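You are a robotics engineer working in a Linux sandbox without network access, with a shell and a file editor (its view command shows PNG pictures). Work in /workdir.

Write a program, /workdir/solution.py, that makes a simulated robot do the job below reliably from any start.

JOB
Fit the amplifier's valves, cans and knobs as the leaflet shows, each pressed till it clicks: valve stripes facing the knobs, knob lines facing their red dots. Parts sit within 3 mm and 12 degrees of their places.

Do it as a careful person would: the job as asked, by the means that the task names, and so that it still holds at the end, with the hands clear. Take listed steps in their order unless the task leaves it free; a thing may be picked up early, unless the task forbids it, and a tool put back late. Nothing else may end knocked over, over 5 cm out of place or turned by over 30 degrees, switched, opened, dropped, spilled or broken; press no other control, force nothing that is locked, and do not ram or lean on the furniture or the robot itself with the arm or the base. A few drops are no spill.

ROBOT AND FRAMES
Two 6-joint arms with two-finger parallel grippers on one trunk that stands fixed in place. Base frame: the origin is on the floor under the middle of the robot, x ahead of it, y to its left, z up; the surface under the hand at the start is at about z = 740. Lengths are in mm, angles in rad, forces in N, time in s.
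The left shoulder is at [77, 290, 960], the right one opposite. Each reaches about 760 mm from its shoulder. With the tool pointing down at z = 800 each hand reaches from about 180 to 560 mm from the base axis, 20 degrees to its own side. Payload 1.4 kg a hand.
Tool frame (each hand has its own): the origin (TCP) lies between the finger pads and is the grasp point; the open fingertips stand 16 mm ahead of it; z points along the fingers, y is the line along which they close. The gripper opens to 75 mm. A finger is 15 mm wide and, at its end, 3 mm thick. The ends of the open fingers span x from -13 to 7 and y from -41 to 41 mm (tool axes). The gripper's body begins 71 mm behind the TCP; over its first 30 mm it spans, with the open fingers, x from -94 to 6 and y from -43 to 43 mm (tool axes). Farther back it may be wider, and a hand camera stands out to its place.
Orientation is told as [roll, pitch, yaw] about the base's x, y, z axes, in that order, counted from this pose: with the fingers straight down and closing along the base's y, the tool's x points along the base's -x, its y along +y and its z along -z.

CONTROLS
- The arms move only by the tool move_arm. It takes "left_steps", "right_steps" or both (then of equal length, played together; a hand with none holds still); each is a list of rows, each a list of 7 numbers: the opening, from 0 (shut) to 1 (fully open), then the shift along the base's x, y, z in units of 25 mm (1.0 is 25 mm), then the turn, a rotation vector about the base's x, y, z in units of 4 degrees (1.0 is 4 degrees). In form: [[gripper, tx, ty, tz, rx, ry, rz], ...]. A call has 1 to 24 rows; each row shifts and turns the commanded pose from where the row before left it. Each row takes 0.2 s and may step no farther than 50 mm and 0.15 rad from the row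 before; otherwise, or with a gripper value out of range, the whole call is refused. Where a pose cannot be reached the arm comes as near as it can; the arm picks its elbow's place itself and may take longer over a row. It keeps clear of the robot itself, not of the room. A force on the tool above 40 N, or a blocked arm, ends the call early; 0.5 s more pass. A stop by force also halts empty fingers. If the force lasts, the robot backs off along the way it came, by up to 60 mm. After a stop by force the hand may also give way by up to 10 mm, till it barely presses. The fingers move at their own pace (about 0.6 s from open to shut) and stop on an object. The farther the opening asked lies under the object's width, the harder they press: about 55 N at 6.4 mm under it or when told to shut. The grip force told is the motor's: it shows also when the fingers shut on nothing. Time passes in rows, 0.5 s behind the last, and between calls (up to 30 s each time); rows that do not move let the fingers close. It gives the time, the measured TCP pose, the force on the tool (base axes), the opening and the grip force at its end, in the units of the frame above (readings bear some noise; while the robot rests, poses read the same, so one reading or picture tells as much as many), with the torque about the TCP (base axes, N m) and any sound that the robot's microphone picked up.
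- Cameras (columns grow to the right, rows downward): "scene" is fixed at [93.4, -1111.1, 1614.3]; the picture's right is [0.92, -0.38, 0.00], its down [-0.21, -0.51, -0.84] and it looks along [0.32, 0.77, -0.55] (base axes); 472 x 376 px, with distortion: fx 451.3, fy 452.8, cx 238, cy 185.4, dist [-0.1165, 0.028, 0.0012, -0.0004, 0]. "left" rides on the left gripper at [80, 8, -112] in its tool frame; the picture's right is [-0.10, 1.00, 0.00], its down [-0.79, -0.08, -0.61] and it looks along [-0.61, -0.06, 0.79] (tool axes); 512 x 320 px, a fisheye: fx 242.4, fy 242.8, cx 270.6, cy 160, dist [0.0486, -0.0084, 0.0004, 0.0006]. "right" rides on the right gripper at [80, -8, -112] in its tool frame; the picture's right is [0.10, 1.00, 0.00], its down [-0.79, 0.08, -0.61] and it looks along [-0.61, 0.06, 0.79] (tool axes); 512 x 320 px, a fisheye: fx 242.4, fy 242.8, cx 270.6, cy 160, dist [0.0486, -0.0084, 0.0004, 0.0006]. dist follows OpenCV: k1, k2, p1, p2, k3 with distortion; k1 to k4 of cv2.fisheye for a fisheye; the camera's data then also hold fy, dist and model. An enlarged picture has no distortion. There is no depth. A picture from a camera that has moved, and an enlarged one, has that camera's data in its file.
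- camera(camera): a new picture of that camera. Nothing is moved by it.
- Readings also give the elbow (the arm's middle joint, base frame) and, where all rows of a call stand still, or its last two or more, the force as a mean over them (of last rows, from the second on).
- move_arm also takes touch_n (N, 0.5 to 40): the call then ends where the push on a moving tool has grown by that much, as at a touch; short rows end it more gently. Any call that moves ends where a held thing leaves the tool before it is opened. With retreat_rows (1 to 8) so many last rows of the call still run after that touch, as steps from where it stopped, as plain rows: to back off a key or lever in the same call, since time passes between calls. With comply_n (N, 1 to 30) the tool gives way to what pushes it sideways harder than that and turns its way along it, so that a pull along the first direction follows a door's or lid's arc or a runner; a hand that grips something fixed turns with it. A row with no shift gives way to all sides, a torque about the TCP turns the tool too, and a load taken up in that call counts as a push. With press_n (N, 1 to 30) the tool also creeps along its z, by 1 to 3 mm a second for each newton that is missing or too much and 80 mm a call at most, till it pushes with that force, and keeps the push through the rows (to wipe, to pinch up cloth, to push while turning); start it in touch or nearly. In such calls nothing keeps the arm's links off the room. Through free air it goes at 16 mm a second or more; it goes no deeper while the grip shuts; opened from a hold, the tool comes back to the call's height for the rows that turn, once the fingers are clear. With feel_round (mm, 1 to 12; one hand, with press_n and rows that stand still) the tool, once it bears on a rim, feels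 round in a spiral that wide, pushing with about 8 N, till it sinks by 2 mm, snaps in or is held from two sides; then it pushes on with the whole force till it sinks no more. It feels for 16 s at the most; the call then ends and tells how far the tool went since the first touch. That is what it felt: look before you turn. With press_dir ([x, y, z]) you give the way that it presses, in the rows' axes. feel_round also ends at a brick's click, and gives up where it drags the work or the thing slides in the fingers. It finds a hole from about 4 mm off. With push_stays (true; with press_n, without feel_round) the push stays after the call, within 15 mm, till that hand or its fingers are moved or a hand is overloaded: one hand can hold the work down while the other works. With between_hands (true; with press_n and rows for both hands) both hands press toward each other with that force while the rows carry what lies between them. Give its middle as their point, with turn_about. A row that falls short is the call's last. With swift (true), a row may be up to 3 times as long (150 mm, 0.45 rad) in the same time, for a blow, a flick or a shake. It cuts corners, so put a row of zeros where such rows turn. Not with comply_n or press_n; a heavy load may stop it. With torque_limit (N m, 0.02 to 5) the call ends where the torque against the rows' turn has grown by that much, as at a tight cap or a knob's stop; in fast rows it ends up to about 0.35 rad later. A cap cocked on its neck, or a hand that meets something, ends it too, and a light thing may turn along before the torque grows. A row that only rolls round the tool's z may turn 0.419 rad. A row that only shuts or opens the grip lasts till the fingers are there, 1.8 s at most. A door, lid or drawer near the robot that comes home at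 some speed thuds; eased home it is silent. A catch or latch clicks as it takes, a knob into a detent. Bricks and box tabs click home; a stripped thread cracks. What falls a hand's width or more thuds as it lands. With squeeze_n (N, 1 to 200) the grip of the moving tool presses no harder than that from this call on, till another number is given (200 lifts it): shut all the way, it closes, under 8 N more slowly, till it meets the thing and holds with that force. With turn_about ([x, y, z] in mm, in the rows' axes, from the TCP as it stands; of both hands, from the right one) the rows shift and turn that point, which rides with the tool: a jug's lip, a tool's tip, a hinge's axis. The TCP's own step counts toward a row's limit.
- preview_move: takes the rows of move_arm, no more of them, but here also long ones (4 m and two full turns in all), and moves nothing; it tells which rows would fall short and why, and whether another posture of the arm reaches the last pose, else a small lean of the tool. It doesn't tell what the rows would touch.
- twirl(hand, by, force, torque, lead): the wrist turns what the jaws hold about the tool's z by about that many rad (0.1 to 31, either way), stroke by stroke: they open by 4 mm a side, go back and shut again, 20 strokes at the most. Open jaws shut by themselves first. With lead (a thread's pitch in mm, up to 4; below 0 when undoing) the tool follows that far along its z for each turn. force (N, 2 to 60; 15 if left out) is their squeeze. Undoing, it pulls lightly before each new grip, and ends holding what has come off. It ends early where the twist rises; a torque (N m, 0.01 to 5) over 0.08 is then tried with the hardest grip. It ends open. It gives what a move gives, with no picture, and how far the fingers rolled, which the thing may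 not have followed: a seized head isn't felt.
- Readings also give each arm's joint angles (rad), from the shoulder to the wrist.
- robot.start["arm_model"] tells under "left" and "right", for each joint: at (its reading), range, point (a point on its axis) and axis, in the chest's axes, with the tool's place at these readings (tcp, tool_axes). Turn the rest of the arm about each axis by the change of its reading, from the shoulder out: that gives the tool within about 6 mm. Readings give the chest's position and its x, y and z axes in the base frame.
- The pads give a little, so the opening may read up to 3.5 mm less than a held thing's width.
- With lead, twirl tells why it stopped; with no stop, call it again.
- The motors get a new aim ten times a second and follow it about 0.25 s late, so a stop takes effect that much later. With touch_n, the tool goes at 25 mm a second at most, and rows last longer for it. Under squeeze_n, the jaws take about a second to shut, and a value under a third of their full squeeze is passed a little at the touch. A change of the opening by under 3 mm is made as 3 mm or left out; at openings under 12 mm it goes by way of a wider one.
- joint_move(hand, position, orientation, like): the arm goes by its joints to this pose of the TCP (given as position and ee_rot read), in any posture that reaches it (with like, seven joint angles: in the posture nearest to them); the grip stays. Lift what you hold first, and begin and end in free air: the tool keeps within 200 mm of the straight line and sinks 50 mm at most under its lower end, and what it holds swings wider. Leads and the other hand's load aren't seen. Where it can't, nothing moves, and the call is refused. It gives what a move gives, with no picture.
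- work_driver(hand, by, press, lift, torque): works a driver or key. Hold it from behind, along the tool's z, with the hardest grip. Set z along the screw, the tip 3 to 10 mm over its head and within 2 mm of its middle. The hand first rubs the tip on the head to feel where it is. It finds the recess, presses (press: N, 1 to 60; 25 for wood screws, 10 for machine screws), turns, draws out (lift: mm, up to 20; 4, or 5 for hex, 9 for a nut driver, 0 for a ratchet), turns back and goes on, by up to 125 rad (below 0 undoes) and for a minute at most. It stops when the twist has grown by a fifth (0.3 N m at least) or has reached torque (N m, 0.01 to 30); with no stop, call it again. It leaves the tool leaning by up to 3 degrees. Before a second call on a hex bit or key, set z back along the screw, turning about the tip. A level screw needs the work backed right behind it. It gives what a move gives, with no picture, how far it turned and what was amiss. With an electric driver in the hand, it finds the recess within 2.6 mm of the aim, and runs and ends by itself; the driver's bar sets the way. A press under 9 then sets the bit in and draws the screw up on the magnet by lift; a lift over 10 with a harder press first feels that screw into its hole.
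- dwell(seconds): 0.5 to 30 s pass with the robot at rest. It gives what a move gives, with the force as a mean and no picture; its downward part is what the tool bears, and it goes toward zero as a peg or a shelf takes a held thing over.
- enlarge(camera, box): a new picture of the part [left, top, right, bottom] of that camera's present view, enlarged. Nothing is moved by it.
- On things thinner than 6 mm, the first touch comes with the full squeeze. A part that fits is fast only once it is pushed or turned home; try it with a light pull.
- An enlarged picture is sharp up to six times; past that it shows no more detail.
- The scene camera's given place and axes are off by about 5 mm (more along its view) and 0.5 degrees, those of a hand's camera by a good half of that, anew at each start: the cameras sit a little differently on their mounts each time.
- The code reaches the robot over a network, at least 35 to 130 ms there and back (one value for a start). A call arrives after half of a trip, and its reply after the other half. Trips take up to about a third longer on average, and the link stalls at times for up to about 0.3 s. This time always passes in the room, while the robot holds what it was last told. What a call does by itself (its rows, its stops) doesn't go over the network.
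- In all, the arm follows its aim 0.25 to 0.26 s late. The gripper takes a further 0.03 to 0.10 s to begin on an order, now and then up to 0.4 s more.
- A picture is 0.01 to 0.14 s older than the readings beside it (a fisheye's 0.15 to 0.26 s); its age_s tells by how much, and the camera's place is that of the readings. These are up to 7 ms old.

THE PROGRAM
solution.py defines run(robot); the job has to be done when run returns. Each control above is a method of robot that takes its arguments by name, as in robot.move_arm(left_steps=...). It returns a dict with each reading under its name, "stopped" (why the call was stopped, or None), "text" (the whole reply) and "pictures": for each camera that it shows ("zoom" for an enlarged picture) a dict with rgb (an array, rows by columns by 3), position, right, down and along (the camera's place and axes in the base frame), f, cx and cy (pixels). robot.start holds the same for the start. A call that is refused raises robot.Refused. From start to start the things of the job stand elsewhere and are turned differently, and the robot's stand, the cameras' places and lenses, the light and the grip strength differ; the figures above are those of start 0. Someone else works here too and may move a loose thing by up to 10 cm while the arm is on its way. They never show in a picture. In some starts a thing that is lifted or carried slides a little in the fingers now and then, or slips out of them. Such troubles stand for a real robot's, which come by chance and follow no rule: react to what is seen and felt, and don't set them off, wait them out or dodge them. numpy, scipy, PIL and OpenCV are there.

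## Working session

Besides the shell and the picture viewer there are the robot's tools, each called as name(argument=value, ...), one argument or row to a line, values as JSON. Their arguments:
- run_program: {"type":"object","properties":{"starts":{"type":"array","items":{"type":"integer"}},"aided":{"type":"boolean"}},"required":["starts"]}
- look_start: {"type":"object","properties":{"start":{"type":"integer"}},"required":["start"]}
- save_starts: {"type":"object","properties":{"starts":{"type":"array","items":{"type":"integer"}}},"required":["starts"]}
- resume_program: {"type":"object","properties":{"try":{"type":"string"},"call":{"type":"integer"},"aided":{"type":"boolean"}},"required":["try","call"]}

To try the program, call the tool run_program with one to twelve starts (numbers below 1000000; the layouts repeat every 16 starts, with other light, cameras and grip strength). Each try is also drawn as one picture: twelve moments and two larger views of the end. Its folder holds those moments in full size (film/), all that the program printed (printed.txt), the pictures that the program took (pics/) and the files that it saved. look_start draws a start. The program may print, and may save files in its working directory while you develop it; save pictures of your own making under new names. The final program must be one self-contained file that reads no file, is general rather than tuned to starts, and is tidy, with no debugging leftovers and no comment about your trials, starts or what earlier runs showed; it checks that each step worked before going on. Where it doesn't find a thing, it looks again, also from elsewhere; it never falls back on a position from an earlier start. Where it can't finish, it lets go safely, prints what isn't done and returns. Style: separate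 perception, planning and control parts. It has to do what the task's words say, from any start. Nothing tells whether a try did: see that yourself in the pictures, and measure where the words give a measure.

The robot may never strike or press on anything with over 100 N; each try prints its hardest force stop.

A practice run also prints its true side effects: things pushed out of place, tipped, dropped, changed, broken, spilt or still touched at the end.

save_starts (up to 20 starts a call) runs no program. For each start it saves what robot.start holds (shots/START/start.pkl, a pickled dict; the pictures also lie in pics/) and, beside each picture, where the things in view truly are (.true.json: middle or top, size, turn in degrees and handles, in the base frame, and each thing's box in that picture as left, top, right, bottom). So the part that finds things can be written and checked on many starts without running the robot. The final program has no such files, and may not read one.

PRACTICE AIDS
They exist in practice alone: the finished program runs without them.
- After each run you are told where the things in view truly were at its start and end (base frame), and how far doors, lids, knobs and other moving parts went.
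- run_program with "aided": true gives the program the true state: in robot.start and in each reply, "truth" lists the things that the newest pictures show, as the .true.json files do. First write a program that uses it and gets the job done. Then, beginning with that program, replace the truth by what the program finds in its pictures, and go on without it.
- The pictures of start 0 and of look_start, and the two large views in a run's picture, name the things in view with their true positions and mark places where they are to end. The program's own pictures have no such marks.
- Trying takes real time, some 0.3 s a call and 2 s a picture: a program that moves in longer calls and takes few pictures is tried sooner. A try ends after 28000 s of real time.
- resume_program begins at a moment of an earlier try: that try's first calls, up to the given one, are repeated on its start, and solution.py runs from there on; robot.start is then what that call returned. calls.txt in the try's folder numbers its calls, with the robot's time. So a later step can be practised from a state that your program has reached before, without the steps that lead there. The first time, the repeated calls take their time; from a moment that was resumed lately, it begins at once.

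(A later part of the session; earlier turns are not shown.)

```bash
cd /workdir && cat src/e_planning.py
```

```text
# ======================================================================================
# Planning: room around the arms, paths, viewpoints and grasps
# ======================================================================================

FINGER = np.array([
    (6, 14, 2), (2, 14, 2), (-2, 14, 2), (5.7, 9, 2.3), (-6, 9, 2.3), (5.3, 3, 2.7), (-2, 3, 2.7), (-10, 2, 2.7),
    (5, -4, 3.2), (-5, -5, 3.3), (-15, -5, 3.3), (4, -12, 4.3), (-8, -13, 4.5), (-21, -13, 4.5),
    (2, -22, 6.3), (-13, -23, 6.5), (-28, -23, 6.5), (0, -33, 9.5), (-19, -34, 9.5), (-37, -34, 9),
    (-3, -49, 13.5), (-26, -49, 13.5), (-48, -49, 12), (-68, -54, 10), (-86, -57, 9)], float)
PALM = np.array([(x, y, -77, 18) for x in (-2, -30, -56, -82) for y in (-30, 0, 30)]
                + [(-44, 0, z, 36) for z in (-105, -135, -165)] + [(-82, 0, -98, 20)]
                + [(x, 0, -122, 14) for x in (0, 22, 44, 64)], float)
TRAVEL_Z = 866.0
FIXED_SOLIDS = [box(np.eye(4), (-500, -1500, 0), (1500, 1500, TABLE_Z - 1.5)),
                box(np.eye(4), (-200, -400, 0), (150, 400, 1000)), box(np.eye(4), (-200, -110, 0), (90, 110, 1400))]
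ANY_PARTS = box(np.eye(4), (250, -700, 0), (900, 700, 846))


def hand_balls(hand, opening):
    """Balls (x, y, z, radius) that cover a hand, in its tool frame."""
    x, z, r = FINGER.T
    fingers = [np.stack([x, side * (opening / 2 + r), z, r], 1) for side in (-1, 1)]
    sliders = [(x, side * (opening / 2 + 18), -69, 13) for x in (0, -28, -56, -84) for side in (-1, 1)]
    return np.vstack(fingers + [sliders, PALM, (87, 8 * SIDE[hand], -121, 26)])


def part_balls(kind, T):
    """Balls that roughly cover a part."""
    rows = [(*apply(T, (0, 0, z)), 1.15 * r) for r, low, high in kind.drums
            for z in np.linspace(low + min(r, high - low) / 2, high - min(r, high - low) / 2, int((high - low) / r) + 1)]
    return np.array(rows)


def arm_balls(calibration, hand, q, carried):
    """Centres and radii of balls that cover an arm at q, with those `carried` in its tool frame."""
    tool, points, axes = arm_chain(hand, q + calibration.joint_error(hand, q))
    _, shoulder, elbow, wrist, neck, _ = np.moveaxis(points, -2, 0)
    crook = elbow + 55 * unit(np.cross(wrist - elbow, axes[..., 1, :]))
    motor = SIDE[hand] * axes[..., 4, :]
    links = [shoulder + (elbow - shoulder) * k for k in (0.6, 0.8, 1)]
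    links += [crook + (wrist - crook) * k for k in (0, 0.2, 0.4, 0.6, 0.8, 1)]
    links += [0.85 * neck + 0.15 * wrist + motor * k for k in (0, 32, 60)]
    centres = np.concatenate([apply(tool, carried[:, :3]), np.stack(links, -2)], -2)
    return (apply(calibration.base(hand, calibration.terms[hand]), centres),
            np.concatenate([carried[:, 3], [55] * 4, [45] * 8]))


def ball_gap(a, a_radii, b, b_radii):
    """The least gap between two sets of balls."""
    square = np.sum(a**2, -1)[..., :, None] + np.sum(b**2, -1)[..., None, :] - 2 * a @ np.swapaxes(b, -1, -2)
    return np.min(np.sqrt(np.maximum(square, 0)) - a_radii[:, None] - b_radii, (-2, -1))


class Room:
    """What one arm must keep clear of: solids, and the other arm as balls."""
    FAR = 40.0

    def __init__(self, calibration, hand, solids, other_arm=None):
        self.calibration, self.hand, self.solids, self.other_arm = calibration, hand, FIXED_SOLIDS + solids, other_arm

    def overhead(self):
        """The room above all places where a part may stand."""
        return Room(self.calibration, self.hand, [ANY_PARTS])

    def gaps(self, centres, radii):
        """The gap between each ball and the solids, up to FAR."""
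        gaps = np.full(centres.shape[:-1], self.FAR)
        radii = np.broadcast_to(radii, gaps.shape)
        for solid in self.solids:
            reach = np.abs(solid.pose[:3, :3]) @ solid.half + self.FAR / 2
            near = np.abs(centres[..., 2] - solid.pose[2, 3]) < reach[2] + radii
            for k in (0, 1):
                near &= np.abs(centres[..., k] - solid.pose[k, 3]) < reach[k] + radii
            gaps[near] = np.minimum(gaps[near], solid.distance(centres[near]) - radii[near])
        return gaps

    def clearance(self, q, carried):
        """The arm's least gap to anything, for each row of joint angles."""
        out = []
        for rows in np.array_split(q, len(q) // 200 + 1):
            centres, radii = arm_balls(self.calibration, self.hand, rows, carried)
            gap = self.gaps(centres, radii).min(-1, initial=self.FAR)
            if self.other_arm is not None:
                gap = np.minimum(gap, ball_gap(centres, radii, *self.other_arm))
            out.append(gap)
        return np.concatenate(out)

    def rate(self, tools, carried, wanted=None):
        """Joint margin and clearance at tool poses; the clearance is -FAR where they are out of reach."""
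        q, margin = self.calibration.joints(self.hand, tools)
        within = margin > 0.03 if wanted is None else wanted & (margin > 0.03)
        gap = np.full(len(q), -self.FAR)
        gap[within] = self.clearance(q[within], carried)
        return margin, gap


def joint_travel(a, b):
    """About how far (mm) the hand moves between two postures."""
    return np.linalg.norm((b - a) * [480, 480, 400, 240, 190, 130], axis=-1)


def plan_path(rooms, start, goal, carried, rng):
    """Postures from start to goal with straight runs between them that are clear in each room, or None."""
    ends = [room.clearance(np.array([start, goal]), carried) for room in rooms]

    def clear(a, b):
        q = np.linspace(a, b, int(joint_travel(a, b) / 10) + 2)
        gained = 0.12 * np.stack([joint_travel(start, q), joint_travel(goal, q)], 1)
        return all(np.all(room.clearance(q, carried) >= np.minimum((end + gained).min(1) - 1, 16))
                   for room, end in zip(rooms, ends))

    if clear(start, goal):
        return [start, goal]
    trees = [[[start]], [[goal]]]
    for attempt in range(500):
        grown, other = trees[attempt % 2], trees[1 - attempt % 2]
        aim = start + rng.uniform() * (goal - start) + rng.normal(size=6) * [0.25, 0.3, 0.3, 0.4, 0.4, 0.5]
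        aim = np.clip(aim - [0, 0.3, 0, 0, 0, 0], JOINT_LOW + [0, 0.5, 0.5, 0.1, 0.3, 0.1], JOINT_HIGH - [0, 0, 0.4, 0.1, 0.3, 0.1])
        branch = min(grown, key=lambda path: joint_travel(path[-1], aim))
        aim = branch[-1] + (aim - branch[-1]) * min(1, rng.uniform(40, 250) / joint_travel(branch[-1], aim))
        if not clear(branch[-1], aim):
            continue
        grown.append(branch + [aim])
        meets = min(other, key=lambda path: joint_travel(path[-1], aim))
        if clear(aim, meets[-1]):
            path = branch + [aim] + meets[::-1]
            path = path[::-1] if attempt % 2 else path
            short, i = [start], 0
            while i < len(path) - 1:
                i = next(j for j in range(len(path) - 1, i, -1) if j == i + 1 or clear(path[i], path[j]))
                short.append(path[i])
            return short
    return None


def lifted(room, q, carried):
    """A posture above q in which the hand would pass over loose parts; q itself if there is none."""
    tool = room.calibration.tool(room.hand, q)
    rise = TRAVEL_Z - np.min(apply(tool, carried[:, :3])[:, 2] - carried[:, 3])
    inward = unit((SHOULDERS[room.hand] - tool[:3, 3]) * [1, 1, 0])
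    shifts = np.array([rise * (share * UP + back * inward) for share in (1, 0.6) for back in (0, 0.5, 1)])
    tools = pose(tool[:3, :3], tool[:3, 3] + shifts)
    margin, gap = room.rate(tools, carried)
    good = np.flatnonzero((margin > 0.05) & (gap > 16))
    return room.calibration.joints(room.hand, tools[good[0]])[0] if rise > 15 and len(good) else q


def plan_trip(room, start, goal, carried, rng):
    """Postures that lead to the goal, well above the table unless the way is short; or None."""
    stops = [start, goal]
    if joint_travel(start, goal) > 170:
        stops[1:1] = [lifted(room, q, carried) for q in stops]
    legs = [plan_path([room, room.overhead()], a, b, carried, rng) for a, b in zip(stops, stops[1:]) if a is not b]
    if any(leg is None for leg in legs):
        legs = [plan_path([room], start, goal, carried, rng)]
    return legs[0] and [q for leg in legs for q in leg[1:]]


def plan_escape(room, tool, carried):
    """The best short straight way out of a tight place, as a tool pose; or None."""
    back = -tool[:3, 2]
    ways = np.vstack([unit(np.array([back, UP, back + UP])), all_axes(40)])
    tools = pose(tool[:3, :3], tool[:3, 3] + ways[:, None] * np.array([5, 10, 20, 30, 45])[:, None])
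    margin, gap = (values.reshape(len(ways), -1) for values in room.rate(tools.reshape(-1, 4, 4), carried))
    worth = 2 * np.minimum(gap, 6).min(1) + np.minimum(gap, 12).mean(1) + 2 * ways @ (back + UP)
    worth[margin.min(1) <= 0.03] = -np.inf
    return tools[np.argmax(worth), -1] if np.isfinite(worth.max()) else None


def viewpoints(room, target, distances, carried, rng, flattest, count=8000):
    """Clear postures whose camera sees the target past the fingers, and the tool's pose in each."""
    azimuth = rng.uniform(-np.pi, np.pi, count)
    height = rng.uniform(np.sin(flattest * DEG), 1, count)
    outward = np.stack([np.cos(azimuth) * np.sqrt(1 - height**2), np.sin(azimuth) * np.sqrt(1 - height**2), height], 1)
    sight = along_axis(-outward, target + outward * rng.uniform(*distances, (count, 1)))
    aside = turn(2, rng.uniform(-np.pi, np.pi, count)) @ turn(1, rng.uniform(-0.3, 0.3, count)) \
        @ turn(0, rng.uniform(-0.4, -0.2, count))
    tools = sight @ pose(aside) @ inverse(room.calibration.mount(room.hand))
    q, margin = room.calibration.joints(room.hand, tools)
    good = np.flatnonzero((margin > 0.08) & (np.abs(q[:, 4] - np.pi / 2) < 1.1))[:1200]
    good = good[room.overhead().clearance(q[good], carried) > 16][:500]
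    good = good[room.clearance(q[good], carried) > 20][:250]
    return q[good], tools[good]


def plan_view(room, now, carried, target, distances, earlier, worth, rng, flattest=25):
    """The best posture for another view of a target, or None. worth(eyes) rates places for the camera."""
    q, tools = viewpoints(room, target, distances, carried, rng, flattest)
    if len(q) == 0:
        return None
    eyes = apply(tools, room.calibration.mount(room.hand)[:3, 3])
    cost = joint_travel(now, q) / 1500 + np.linalg.norm(eyes - target, axis=1) / 250 - worth(eyes)
    for view in earlier:
        alike = (unit(eyes - target) @ unit(view.camera[:3, 3] - target))
        cost += 2 * np.exp((np.abs(alike) - 1) / 0.18)
        cost += 0.5 * np.exp(-np.sum((q - view.q)[:, 3:]**2, 1) / 0.8) * (view.hand == room.hand)
    return q[np.argmin(cost)]


def clear_share(eyes, points, solids, balls):
    """The share of the points that each eye sees."""
    return 1 - hidden(eyes[:, None], points, solids, balls).mean(1)


def sight_worth(part, eyes, solids, balls, mark=2.0):
    """How much each eye would show of a part's outline and of where its mark may be."""
    kind = part.kind
    outline = lathe([(kind.pieces[0][0, 0], z) for z in (2, min(kind.top - 1, 18), kind.top * 0.8)], 60)
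    worth = 4 * clear_share(eyes, apply(part.pose, outline), solids, balls)
    if kind.facing is not None:
        odds = np.roll(part.odds, 7).reshape(24, 15).sum(1)
        angles = 15 * np.flatnonzero(odds > 0.01)
        points, normals = mark_patches(kind)
        points, normals = apply(part.pose, points[3, angles]), normals[angles] @ part.pose[:3, :3].T
        seen = face_on(eyes[:, None], points, normals) * ~hidden(eyes[:, None], points, solids, balls)
        worth += mark * seen @ odds[odds > 0.01]
    return worth


ROLLS = 24
PITCHES = np.arange(-180, 180, 15) * DEG
HANDOVER_COST = 2.5
SWEEP_COST = 3.0
HARDEST_PRESS = 38.0
MEETING_ZONE = np.array([[270, -220, 820], [520, 220, 1060]])


def grasp_poses(roll, pitch, height, depth):
    """Tool poses in a part's frame, with the fingertips `depth` past a point of its axis."""
    roll, pitch, height, depth = np.broadcast_arrays(roll, pitch, height, depth)
    pad = PAD * [1, 1, 0] + (16 - depth[..., None]) * UP
    return pose(turn(2, roll) @ turn(1, pitch) @ TOOL_DOWN, height[..., None] * UP) @ pose(p=-pad)


def grip_depth(kind):
    return 10 if kind.top > 20 else 7


@functools.cache
def grasps_of(kind):
    """The usual grasps, by roll (first index) and by height and pitch (second index)."""
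    pitch, height = np.meshgrid(PITCHES, kind.grips)
    return grasp_poses(np.arange(ROLLS)[:, None] * 2 * np.pi / ROLLS, pitch.ravel(), height.ravel(), grip_depth(kind))


def centred(grasp):
    """The grasp after the pads have brought the part's axis midway between them."""
    part = inverse(grasp)
    axis, point = part[:3, 2], part[:3, 3]
    point = point + axis * ((PAD - point) @ axis)
    R = rotation(np.cross(axis, unit(axis * [1, 0, 1])))
    return inverse(pose(R, point * [1, 0, 1] - R @ point) @ part)


def gap_cost(gap):
    return np.where(gap > -1.5, 8 / np.maximum(gap, 2)**1.5 + 2 * np.maximum(2 - gap, 0), np.inf)


def margin_cost(margin):
    return np.where(margin > 0.03, 0.04 / np.maximum(margin, 0.03), np.inf)


def open_width(kind):
    return kind.width + 14


def backed_off(tools, by):
    return tools @ pose(p=-by * UP)


def stay_cost(room, kind, part, tools, opening, lift):
    """The cost of each tool pose for taking a part from its pose, or for leaving it there:
    the open hand moves along its fingers, and the shut hand straight up."""
    opened, shut = hand_balls(room.hand, opening), hand_balls(room.hand, kind.width)
    margin, gap = room.rate(tools, opened)
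    for poses, carried in ((backed_off(tools, 20), opened), (backed_off(tools, 45), opened),
                           (shifted(tools, lift / 2 * UP), shut), (shifted(tools, lift * UP), shut)):
        more = room.rate(poses, carried, np.isfinite(gap_cost(gap)))
        margin, gap = np.minimum(margin, more[0]), np.minimum(gap, more[1])
    cost = gap_cost(gap) + margin_cost(margin)
    some = np.isfinite(cost)
    cost[some] += 0.5 * gap_cost(own_gap(kind, (inverse(part) @ tools)[some], opened))
    return cost


def own_gap(kind, grasps, opened):
    """The open hand's least gap to the part itself, on its way in."""
    centres = apply(np.array([backed_off(grasps, by) for by in (0, 15, 30)]), opened[:, :3])
    gaps = [solid.distance(centres) - opened[:, 3] for solid in part_solids(kind, np.eye(4))]
    return np.min(gaps, (0, 1, 3), initial=99)


def pressing_lead(hand, q):
    """How far each soft joint's command must lead for each newton that the pads push down with."""
    tool, points, axes = arm_chain(hand, q)
    return np.sum(np.cross(apply(tool, PAD)[..., None, :] - points, -UP) * axes, -1) / 1000 / JOINT_STIFFNESS


def fit_costs(room, kind, home, grasps):
    """The cost of fitting a part with each grasp."""
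    tools = (home @ grasps).reshape(-1, 4, 4)
    cost = stay_cost(room, kind, home, tools, open_width(kind) - 4, kind.hover + 8)
    q = room.calibration.joints(room.hand, tools)[0]
    lead = HARDEST_PRESS * pressing_lead(room.hand, q)
    beyond = np.maximum(np.maximum(JOINT_LOW - q - lead, q + lead - JOINT_HIGH).max(-1) + 0.05, 0)
    cost += 1.5 * np.abs(lead).max(-1) + 15 * beyond + 1.5 * (1 + tools[:, 2, 2])
    return cost.reshape(grasps.shape[:-2])


def hands_gap(kind, hand, mine, others):
    """The gap between both open hands, for grasps of the one and of the other on the same part."""
    a, b = (np.float32(hand_balls(h, open_width(kind))) for h in (hand, OTHER[hand]))
    relative = np.float32(inverse(mine) @ others)
    return np.concatenate([ball_gap(a[:, :3], a[:, 3], apply(some, b[:, :3]), b[:, 3])
                           for some in np.array_split(relative, len(relative) // 200 + 1)])


def meeting_cost(gap):
    return np.where(gap > 3, HANDOVER_COST + 1.5 * gap_cost(gap - 2), np.inf)


@functools.cache
def grasp_costs(kind):
    """What counts against each usual height and pitch by itself."""
    return 0.5 * gap_cost(own_gap(kind, grasps_of(kind)[0], hand_balls("left", open_width(kind))))


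@functools.cache
def handover_costs(kind):
    """The cost of a handover by the right hand's roll from the left's, the left's grasp and the right's."""
    grasps = grasps_of(kind)
    parts = along_axis(all_axes(80), MEETING_ZONE.mean(0)) @ pose(p=-kind.middle)
    left, right = (np.float32(backward(hand, parts[:, None, None] @ grasps)[1] > 0.15) for hand in HANDS)
    ways = np.array([np.tensordot(left, np.roll(right, -roll, 1), ((0, 1), (0, 1))) for roll in range(ROLLS)])
    own = grasp_costs(kind)
    apart = np.einsum("ai,rbi->rab", grasps[0, :, :3, 2], grasps[:, :, :3, 2]) < 0.5
    roll, a, b = np.nonzero((ways >= 3) & apart & (own[:, None] + own < 2))
    costs = np.full(ways.shape, np.inf)
    costs[roll, a, b] = meeting_cost(hands_gap(kind, "left", grasps[0, a], grasps[roll, b])) + 6 / ways[roll, a, b]
    return costs


def grasp_values(rooms, kind, home):
    """For each hand, the cost from each usual grasp until the part is home, by way of any handovers."""
    values = {hand: fit_costs(rooms[hand], kind, home, grasps_of(kind)) for hand in HANDS}
    if kind.facing is None:
        values = {hand: np.tile(value.min(0), (ROLLS, 1)) for hand, value in values.items()}
    costs, own = handover_costs(kind), grasp_costs(kind)
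    for _ in range(3):
        for roll in range(ROLLS):
            values["left"] = np.minimum(values["left"], np.min(
                costs[roll] + np.roll(values["right"] + own, -roll, 0)[:, None], 2))
            values["right"] = np.minimum(values["right"], np.min(
                costs[roll].T + np.roll(values["left"] + own, roll, 0)[:, None], 2))
    return values


def expected_values(part, values):
    """The values of grasps by their roll from a part's x, given the odds of where its mark is."""
    odds = np.roll(part.odds, 180 // ROLLS).reshape(ROLLS, -1).sum(1)
    expected = sum(chance * np.roll(np.minimum(values, 20), roll, 0) for roll, chance in enumerate(odds))
    on_base = np.repeat(np.array(part.kind.grips) < 20, len(PITCHES))
    return expected + 1.0 * on_base * (part.kind.is_valve and not part.oriented(20))


@dataclass
class Pick:
    cost: float
    hand: str = None
    way: np.ndarray = None      # tool poses from the approach to the grasp
    opening: float = 0.0
    grasp: np.ndarray = None    # the grasp once the fingers have lined the part up


def pick_options(room, part, values, shunned):
    """Tool poses that would grip a part, the grasps that they give and their costs, the cheapest first.
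    A lying part may be met askew, as it swivels between the closing fingers."""
    kind, lying = part.kind, part.lying
    up = np.arctan2(part.pose[2, 1], part.pose[2, 0]) if lying else 0.0
    options = np.meshgrid(up + np.arange(0, 360, 7.5) * DEG, np.arange(len(PITCHES)), np.arange(len(kind.grips)),
                          (0, 3, 6) if lying else (0,), np.array((0, -15, 15, -30, 30) if lying else (0,)) * DEG)
    roll, pitch, grip, shallow, askew = (option.ravel() for option in options)
    height = np.array(kind.grips)[grip]
    grasps = grasp_poses(roll, PITCHES[pitch], height, np.maximum(grip_depth(kind) - shallow, 3))
    pivot = apply(part.pose, height[:, None] * UP)
    tools = pose(turn(2, askew), pivot) @ shifted(part.pose @ grasps, -pivot)
    cost = expected_values(part, values)[np.rint(roll * ROLLS / (2 * np.pi)).astype(int) % ROLLS, grip * len(PITCHES) + pitch]
    cost += 0.02 * shallow**2 + 9 * askew**2 + 1.5 * np.abs(tools[:, 2, 1])
    for tool in shunned:
        cost += 3 * np.exp(-np.sum((tools - tool)[:, :3, :3]**2, (1, 2)))
    order = np.flatnonzero((tools[:, 2, 2] < -0.15) & (room.calibration.joints(room.hand, tools)[1] > 0.03))
    order = order[np.argsort(cost[order])]
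    return tools[order], grasps[order], cost[order]


def sweep_ways(room, part, tools, opening, side):
    """Ways for the open hand to come down round a lying part and to draw it aside with one finger,
    away from what it lies against; and their costs."""
    kind, opened = part.kind, hand_balls(room.hand, opening)
    aside = side * unit(tools[:, :3, 1] * [1, 1, 0])
    slack = (opening - kind.width) / 2
    entry = shifted(tools, (slack - 5) * aside + 0.55 * kind.width / 2 * UP + 5 * UP)
    ends = shifted(tools, (slack + 11) * aside)
    ways = np.stack([backed_off(entry, 45), entry, shifted(entry, 16 * aside), ends], 1)
    core = apply(part.pose, np.linspace(0.1, 0.9, 5)[:, None] * kind.top * UP) + (slack + 11) * aside[:, None]
    free = room.gaps(core + 8 * UP, kind.width / 2).min(1) > 2
    cost = np.where(free, SWEEP_COST, np.inf)
    for poses in (ways[:, 1], ways[:, 3], ways[:, 2], ways[:, 0], shifted(ends, 30 * UP)):
        margin, gap = room.rate(poses, opened, np.isfinite(cost))
        cost += 0.4 * (gap_cost(gap) + margin_cost(margin))
    some = np.isfinite(cost)
    cost[some] += 0.5 * gap_cost(own_gap(kind, inverse(part.pose) @ entry[some], opened))
    return ways, cost


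def plan_pick(room, part, values, shunned):
    """The best way for a hand to pick a part up, unlike the `shunned` tool poses."""
    kind, best = part.kind, Pick(np.inf)
    tools, grasps, costs = pick_options(room, part, values, shunned)
    for some in np.array_split(np.arange(len(costs)), len(costs) // 300 + 1):
        if len(some) == 0 or costs[some[0]] + 0.4 > best.cost:
            break
        ways = np.stack([backed_off(tools[some], 45), tools[some]], 1)
        choices = [(opening, ways, stay_cost(room, kind, part.pose, tools[some], opening, 30))
                   for opening in kind.width + np.array((8, 14, 24) if part.lying else (8, 14))]
        if part.lying and costs[some[0]] + SWEEP_COST < min(best.cost, *((costs[some] + cost).min() for _, _, cost in choices)):
            choices += [(kind.width + 16, *sweep_ways(room, part, tools[some], kind.width + 16, side)) for side in (-1, 1)]
        for opening, ways, cost in choices:
            k = np.argmin(costs[some] + cost)
            if costs[some[k]] + cost[k] < best.cost:
                best = Pick(costs[some[k]] + cost[k], room.hand, ways[k], opening, grasps[some[k]])
    return best


def plan_rest(room, kind, grasp, rng, count=3000):
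    """The tool pose that sets a held part down on a free piece of the table, or None."""
    tilts = {True: (90,), False: (0, 90, 180)}[kind.is_valve]
    R = turn(2, rng.uniform(0, 7, count)) @ turn(1, rng.choice(tilts, count) * DEG) @ turn(2, rng.uniform(0, 7, count))
    height = np.where(np.abs(R[:, 2, 2]) > 0.5, kind.top, kind.width) / 2 + TABLE_Z + 1
    middles = np.stack([rng.uniform(340, 600, count), SIDE[room.hand] * rng.uniform(100, 500, count), height], 1)
    parts = pose(R, middles) @ pose(p=-kind.middle)
    space = np.min([solid.distance(middles) for solid in room.solids[1:]], 0) - kind.top / 2
    cost = np.where(space > 30, 30 / np.maximum(space, 1) + 1 - R[:, 2, 2], np.inf)
    some = np.isfinite(cost)
    cost[some] += stay_cost(room, kind, parts[some], parts[some] @ grasp, open_width(kind), 30)
    return parts[np.argmin(cost)] @ grasp if np.isfinite(cost.min()) else None


def meeting_poses(room, kind, grasp, rng):
    """Poses between the arms at which a hand can hold a part and let go of it, and what counts against each."""
    parts = pose(Rotation.random(4000, rng).as_matrix(), rng.uniform(*MEETING_ZONE, (4000, 3))) @ pose(p=-kind.middle)
    carried = np.vstack([hand_balls(room.hand, open_width(kind)), part_balls(kind, inverse(grasp))])
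    margin, gap = room.rate(parts @ grasp, carried)
    margin = np.minimum(margin, room.calibration.joints(room.hand, backed_off(parts @ grasp, 60))[1])
    keep = np.flatnonzero((margin > 0.1) & (gap > 15))[:400]
    return parts[keep], margin_cost(margin[keep]) + (apply(parts[keep], kind.middle)[:, 2] - TABLE_Z) / 300


def plan_showing(room, now, part, grasp, rng):
    """A posture that turns a held part's unseen sides toward the other arm's camera, or None."""
    kind, directions = part.kind, all_axes(120)
    hand = hand_balls(room.hand, kind.width)
    worth = sight_worth(Part(kind, np.eye(4), part.odds), kind.middle + 220 * directions, [],
                        (apply(grasp, hand[:, :3]), hand[:, 3]), 8)
    parts, cost = meeting_poses(room, kind, grasp, rng)
    if len(parts) == 0:
        return None
    middles = apply(parts, kind.middle)
    toward = unit(unit(SHOULDERS[OTHER[room.hand]] + (80, 0, 0) - middles) + 0.8 * UP)
    near = np.exp((np.einsum("pi,pij,dj->pd", toward, parts[:, :3, :3], directions) - 1) / 0.08)
    q = room.calibration.joints(room.hand, parts @ grasp)[0]
    cost += joint_travel(now, q) / 800 - near @ worth / near.sum(1) + np.abs(middles[:, 1] - 60 * SIDE[room.hand]) / 200
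    return q[np.argmin(cost)]


@dataclass
class Meeting:
    cost: float
    giver: np.ndarray = None    # the giver's posture
    grasp: np.ndarray = None    # the taker's grasp


def plan_meeting(rooms, kind, giver, grasp, values, rng):
    """Where the giver should hold a part, and how the other hand should take it."""
    taker, calibration = OTHER[giver], rooms[giver].calibration
    grasps = grasps_of(kind).reshape(-1, 4, 4)
    cost = (values + grasp_costs(kind)).ravel()
    some = np.flatnonzero(np.isfinite(cost) & (grasps[:, :3, 2] @ grasp[:3, 2] < 0.6))
    cost = cost[some] + meeting_cost(hands_gap(kind, giver, grasp, grasps[some]))
    keep = np.argsort(cost)[:250]
    grasps, cost = grasps[some[keep]], cost[keep]

    parts, holding = meeting_poses(rooms[giver], kind, grasp, rng)
    tools = parts[:, None] @ grasps
    cost = cost + holding[:, None] \
        + margin_cost(np.minimum(*(calibration.joints(taker, backed_off(tools, by))[1] for by in (0, 60))) - 0.05)
    for k, j in zip(*np.unravel_index(np.argsort(cost, None)[:300], cost.shape)):
        if not np.isfinite(cost[k, j]):
            break
        ways = {hand: calibration.joints(hand, np.array([tool, backed_off(tool, 60)]))[0]
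                for hand, tool in ((giver, parts[k] @ grasp), (taker, tools[k, j]))}
        hands = {hand: hand_balls(hand, open_width(kind)) for hand in HANDS}
        (a, a_radii), (b, b_radii) = (arm_balls(calibration, hand, ways[hand], hands[hand]) for hand in HANDS)
        links = len(hands[giver])
        apart = min(ball_gap(a[0, links:], a_radii[links:], b[0], b_radii), ball_gap(a[0], a_radii, b[0, links:], b_radii[links:]))
        if apart > 15 and all(rooms[hand].clearance(ways[hand], hands[hand]).min() > 12 for hand in HANDS):
            return Meeting(cost[k, j], ways[giver][0], grasps[j])
    return Meeting(np.inf)
```

```bash
cd /workdir && cat src/f_control.py; cat dev/hook.py
```

```text
# ======================================================================================
# Control
# ======================================================================================

class Trouble(Exception):
    """A step did not work out."""


def camera_pose(picture):
    axes = np.array([picture["right"], picture["down"], picture["along"]]).T
    return pose(Rotation.from_matrix(axes).as_matrix(), picture["position"])


class Arms:
    """Drives the arms by their joints' readings, and takes calibrated pictures."""
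    STICTION = np.array([0.13, 0.33, 0.12, 0.2, 0.22, 0.2]) * DEG
    FISHEYE = (np.array([[242.4, 0, 270.6], [0, 242.8, 160], [0, 0, 1]]), np.array([0.0486, -0.0084, 0.0004, 0.0006]))

    def __init__(self, robot, calibration):
        self.robot, self.calibration = robot, calibration
        self.reply = robot.start
        self.command = {hand: self.read_pose(hand) for hand in HANDS}
        self.opening = {hand: FULL_OPENING for hand in HANDS}
        self.droop = {hand: np.zeros(6) for hand in HANDS}
        self.mount = {hand: inverse(self.read_pose(hand)) @ camera_pose(robot.start["pictures"][hand]) for hand in HANDS}
        self.sounds = []

    def read_pose(self, hand):
        R = Rotation.from_euler("xyz", self.reply[f"{hand}_ee_rot"]).as_matrix()
        return pose(R @ TOOL_DOWN, self.reply[f"{hand}_position"])

    def joints(self, hand):
        return backward(hand, self.read_pose(hand))[0]

    def aim(self, hand):
        return backward(hand, self.command[hand])[0]

    def tool(self, hand):
        q = self.joints(hand)
        return self.calibration.tool(hand, q, self.aim(hand) - q)

    def width(self, hand):
        return self.reply[f"{hand}_gripper_width"]

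    def force(self, hand):
        return np.array(self.reply.get(f"{hand}_mean force", self.reply[f"{hand}_ft_force"]), float)

    def play(self, hand, postures, rest=0, **options):
        """Commands one posture per row, then `rest` still rows. Raises Trouble at a stop."""
        poses = list(forward(hand, np.reshape(postures, (-1, 6))))
        poses += [poses[-1] if poses else self.command[hand]] * rest
        for first in range(0, len(poses), 24):
            rows = []
            for T in poses[first:first + 24]:
                before, self.command[hand] = self.command[hand], T
                rows.append([float(self.opening[hand] / FULL_OPENING), *((T[:3, 3] - before[:3, 3]) / 25).tolist(),
                             *(rotation_vector(T[:3, :3] @ before[:3, :3].T) / (4 * DEG)).tolist()])
            self.reply = self.robot.move_arm(**{f"{hand}_steps": rows}, **options)
            self.sounds += [line for line in self.reply["text"].splitlines() if line.startswith("heard")]
            if self.reply["stopped"] or "out of reach" in self.reply["text"]:
                why = self.reply["stopped"] or "a row fell short"
                self.relax(hand)
                raise Trouble(f"the {hand} arm: {why}")

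    def relax(self, hand):
        """Makes the pose that the arm has come to its commanded pose."""
        self.wait()
        self.command[hand] = self.read_pose(hand)
        try:
            self.reply = self.robot.joint_move(
                hand=hand, position=self.reply[f"{hand}_position"], orientation=self.reply[f"{hand}_ee_rot"],
                like=self.reply[f"{hand}_joint angles"])
        except self.robot.Refused:
            pass

    def follow(self, hand, path, step=40.0, rest=0):
        """Moves through postures at up to `step` mm a row, gently at both ends."""
        path = np.vstack([self.aim(hand), *path])
        fine = np.vstack([np.linspace(a, b, 12, endpoint=False) for a, b in zip(path, path[1:])] + [path[-1]])
        far, angle = distance(forward(hand, fine[:-1]), forward(hand, fine[1:]))
        along = np.concatenate([[0], np.cumsum(np.maximum(far / step, angle / min(0.13, step / 150)) + 1e-9)])
        count = int(np.ceil(along[-1])) + 2
        speed = np.minimum(np.minimum(np.arange(count) + 1, np.arange(count, 0, -1)) / 3, 1)
        marks = np.cumsum(speed) / speed.sum() * along[-1]
        self.play(hand, np.stack([np.interp(marks, along, column) for column in fine.T], 1), rest)

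    def slide(self, hand, T, step=15.0, learn=0.0):
        """Moves the tool in a straight line, leading each joint by its friction and its droop.
        In free air, a share of the miss is learnt as droop."""
        q, margin = self.calibration.joints(hand, straight(self.tool(hand), T, 8))
        if margin.min() < 0:
            raise Trouble(f"the {hand} arm cannot reach along its way")
        heading = np.diff(np.vstack([self.joints(hand), q]), axis=0)
        self.follow(hand, q + self.droop[hand] + self.STICTION * np.clip(heading / (0.15 * DEG), -1, 1), step, 1)
        droop = self.droop[hand] + learn * (q[-1] - self.calibration.joints(hand, self.tool(hand))[0])
        self.droop[hand] = np.clip(droop, -0.7 * DEG, 0.7 * DEG)

    def miss(self, hand, T, point=PAD):
        return apply(T, point) - apply(self.tool(hand), point)

    def reach(self, hand, T, step, tolerance, tries=4):
        """Slides the tool to a pose, and corrects it until the pads are within tolerance."""
        for _ in range(tries):
            self.slide(hand, T, step, 0.4)
            if np.linalg.norm(self.miss(hand, T)) < tolerance:
                break

    def push(self, hand, force):
        """One stroke in which the pads bear down with a force, by leading the soft joints."""
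        q = self.joints(hand) + self.droop[hand]
        path = q + np.linspace(0, 1, 41)[:, None] * force * pressing_lead(hand, q)
        path = np.clip(path, JOINT_LOW + 0.02, JOINT_HIGH - 0.02)
        far, angle = distance(forward(hand, path[:-1]), forward(hand, path[1:]))
        count = int(np.clip(np.ceil(40 * max(far.max() / 44, angle.max() / 0.13)), 4, 10))
        ramp = path[np.rint(np.linspace(0, 40, count + 1)).astype(int)]
        try:
            self.play(hand, np.vstack([ramp[1:], ramp[-1], ramp[::-1], ramp[0]]))
        except Trouble:
            pass    # a stop on force has ended the stroke, which is all it could do anyway

    def clicked(self):
        """Whether a click was heard since the last time of asking."""
        heard, self.sounds = any("snap" in sound or "click" in sound for sound in self.sounds), []
        return heard

    def set_opening(self, hand, opening):
        self.opening[hand] = min(opening, FULL_OPENING)
        self.play(hand, [], 2)

    def shut(self, hand):
        self.opening[hand] = 0.0
        self.play(hand, [], 4)

    def wait(self):
        self.reply = self.robot.dwell(seconds=0.5)

    def look(self, hand, target, radius):
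        """An enlarged picture of the ball about the target."""
        x, y, z = apply(inverse(self.tool(hand) @ self.calibration.mount(hand)), target)
        z = max(z, 30)
        ends = np.array([[(x - radius, y), (x + radius, y), (x, y)]]) / z
        left, right, middle = cv2.fisheye.distortPoints(ends, *self.FISHEYE)[0]
        row = np.clip(middle[1], 5, 315)
        window = [np.clip(left[0], 0, 480), row - 4, np.clip(right[0], 32, 512), row + 4]
        picture = self.robot.enlarge(camera=hand, box=[int(round(v)) for v in window])["pictures"]["zoom"]
        q = backward(hand, camera_pose(picture) @ inverse(self.mount[hand]))[0]
        view = View(picture, None)
        view.hand, view.q, view.lag, view.width = hand, q, self.aim(hand) - q, self.width(hand)
        view.camera = self.calibration.camera(view)
        return view


import pickle, time, traceback, os
cv2.setNumThreads(1)
np.set_printoptions(precision=1,suppress=True,linewidth=200)
ZC={'rect':35,'powe':36,'driv':23,'scre':34.5,'volu':9,'tone':9}
class G: f=None; views=[]; truth=None; amp=None; fitter=None; depth=0; calls=0; t0=0
def P(*a): print(f"{G.fitter.arms.reply['time'] if G.fitter else 0:6.0f} #{G.calls:<4d}"+' '*G.depth,*a,file=G.f,flush=True)
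def note(tr):
    if tr:
        G.truth=tr
        for t in tr:
            if t['name']=='valve amplifier': G.amp=pose(turn(2,t['yaw']*DEG),(*t['centre'][:2],795))
def terr(part,frame=None):
    if not G.truth or G.amp is None or not G.fitter.calibration.places: return ''
    W=G.fitter.calibration.amplifier@inverse(G.amp); c=apply(part.pose,(0,0,ZC[part.kind.name[:4]])); ts=[t for t in G.truth if t['name']==part.kind.name]
    if not ts: return 'unseen'
    t=min(ts,key=lambda t:np.linalg.norm(apply(W,np.array(t['centre'],float))-c)); tilt=np.degrees(np.arccos(np.clip(part.pose[2,2],-1,1))); s=f"err{c-apply(W,np.array(t['centre'],float))} tilt {tilt:.0f}/{t['tilt']:.0f}"
    if t['tilt']<12 and part.kind.facing: s+=f" roll {wrapped(np.arctan2(part.pose[1,0],part.pose[0,0])-np.arctan2(W[1,0],W[0,0])-part.kind.facing-t['yaw']*DEG)/DEG:.0f}"
    return s
class Bot:
    def __init__(s,r): s.r=r; s.start=r.start; s.Refused=r.Refused; note(r.start.get('truth'))
    def __getattr__(s,n):
        def call(**k):
            r=getattr(s.r,n)(**k); G.calls+=1
            if n=='enlarge': G.truth=None; note(r.get('truth'))
            else:
                ex=[l for l in r['text'].split('\n') if not l.startswith(('left_','right_','chest','time'))and 'joints allow' not in l and l.strip()]
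                if ex: P('>>',n,' | '.join(ex)[:300])
            return r
        return call
def spy(cls,name,before=None,after=None):
    old=getattr(cls,name)
    def new(s,*a,**k):
        if before: P(name,before(s,*a,**k))
        G.depth+=1
        try: r=old(s,*a,**k)
        except Trouble as e: G.depth-=1; P(name,'TROUBLE',e); raise
        G.depth-=1
        if after:
            x=after(s,r,*a,**k)
            if x is not None: P(name+':',x)
        return r
    setattr(cls,name,new)
def fspy(name,after):
    old=globals()[name]
    def new(*a,**k):
        r=old(*a,**k); x=after(r,*a,**k)
        if x is not None: P(name+':',x)
        return r
    globals()[name]=new
def saveview(s,v,hand,target,radius,search=False):
    o=OTHER[hand]; fr=traceback.extract_stack(); tag='/'.join(f.name for f in fr if f.name in ('find_amplifier','scan','examine','sight_in','inspect','hand_over','fit','align','check_home','review'))
    G.views.append(dict(jpg=cv2.imencode('.jpg',v.rgb[...,::-1],[cv2.IMWRITE_JPEG_QUALITY,95,cv2.IMWRITE_JPEG_SAMPLING_FACTOR,cv2.IMWRITE_JPEG_SAMPLING_FACTOR_444])[1],tag=tag,f=v.f,centre=v.centre,hand=hand,q=v.q,lag=v.lag,width=v.width,other=(s.arms.joints(o),s.arms.width(o)),truth=G.truth,
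      camera=v.camera,on_plate=v.on_plate,balls=v.balls,scale=v.scale(target),amp=s.calibration.amplifier if s.calibration.places else None,call=G.calls,held=s.holder and (s.holder,s.part.kind.name,s.grasp.copy(),s.arms.tool(s.holder),id(s.part),s.part.oriented()),fitted=[(k.name,p) for k,p in s.scene.fitted],loose=[(p.kind.name,p.pose.copy(),p.oriented()) for p in s.scene.loose],boards=list(s.scene.boards),leaflet=s.scene.leaflet)); v.index=len(G.views)-1
def dump(): pickle.dump(dict(views=G.views,cal=(G.fitter.calibration.terms,G.fitter.calibration.places),amp=G.amp),open('data.pkl','wb'))
D6=np.array([1,1,1,57.3,57.3,57.3])
spy(Rig,'look',None,saveview)
spy(Rig,'survey',lambda s:'',lambda s,r:f"views {len(G.views)} boards {[b[:2,3] for b in s.scene.boards]} leaf {None if s.scene.leaflet is None else (s.scene.leaflet[:2,3],round(np.arctan2(s.scene.leaflet[1,0],s.scene.leaflet[0,0])/DEG))} "+' '.join(f"{p.kind.name[:2]}{p.middle.round().astype(int)}" for p in s.scene.loose))
spy(Fitter,'examine',lambda s,p,h:f"{p.kind.name} {h} {p.middle}",lambda s,r,p,h:f"v{[v.index for v in r]} {p.middle} {terr(p)} oriented {p.oriented()} n={len(s.scene.loose)}")
fspy('plan_pick',lambda r,room,part,*a:None if r.hand is None or G.depth<2 else f"{r.hand} cost {r.cost:.1f} open {r.opening} way {len(r.way)} z {r.way[-1][:3,2]*10}")
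spy(Fitter,'sight_in',None,lambda s,r,h,p,v,way:f"v{len(G.views)-1} shift {r[0,:3,3]-way[0,:3,3]} {terr(p)}")
spy(Fitter,'grip',None,lambda s,r,h,*a:f"width {s.arms.width(h)} miss {s.arms.miss(h,s.shunned[-1])}")
fspy('fit_held',lambda r,kind,T,tool,views,sol,play:f"v{[(v.index,v.hand[0]+'P'*v.on_plate) for v in views]} play {play} d{difference(T@pose(p=kind.middle),r[0]@pose(p=kind.middle))[:5]*D6[:5]} score {r[1]:.2f} sight {r[2]:.2f} {terr(Part(kind,r[0]))}")
spy(Fitter,'inspect',None,lambda s,r:f"oriented {s.part.oriented(16)} {s.part.odds[np.arange(-16,17)].sum():.2f}")
fspy('plan_meeting',lambda r,*a:f"{r.cost:.1f}")
spy(Fitter,'hand_over',lambda s,m:s.holder,lambda s,r,m:f"width {s.arms.width(s.holder)}")
spy(Fitter,'fit',lambda s,place,home:f"{s.part.kind.name} {s.holder} z {(home@s.grasp)[:3,2]*10} cost {fit_costs(s.rooms_alone()[s.holder],s.part.kind,home,s.grasp[None])[0]:.1f}",lambda s,r,*a:dump())
_slide=Arms.slide
def slide(s,hand,T,*a):
    _slide(s,hand,T,*a); F=G.fitter; fr=traceback.extract_stack()[-2]
    if fr.name=='let_in':
        tip=apply(inverse(F.grasp),-F.part.kind.rim/2*UP); G.steps.append(f"({(T@inverse(F.grasp))[2,3]-795:.0f}: z{F.height():.1f} {-s.miss(hand,T,tip)[:2]})")
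Arms.slide=slide; G.steps=[]
def steps(): s=' '.join(G.steps); G.steps=[]; return s
spy(Fitter,'let_in',None,lambda s,r,home:f"{r} {steps()}")
spy(Arms,'push',None,lambda s,r,h,f:f"{f:.0f}N z {G.fitter.height():.1f}")
spy(Fitter,'pick_up',lambda *a:''); spy(Fitter,'put_down',lambda *a:''); spy(Fitter,'recover',lambda *a:''); spy(Fitter,'choose'); spy(Fitter,'bring_home')
_init=Fitter.__init__
def init(s,robot): _init(s,robot); G.fitter=s
Fitter.__init__=init
_run=run
def run(robot):
    G.f=open('out.txt','w'); G.t0=time.process_time()
    try: _run(Bot(robot))
    except Exception: P(traceback.format_exc()); print('CRASH',traceback.format_exc().splitlines()[-1])
    P('cpu',round(time.process_time()-G.t0),'views',len(G.views)); dump()
```

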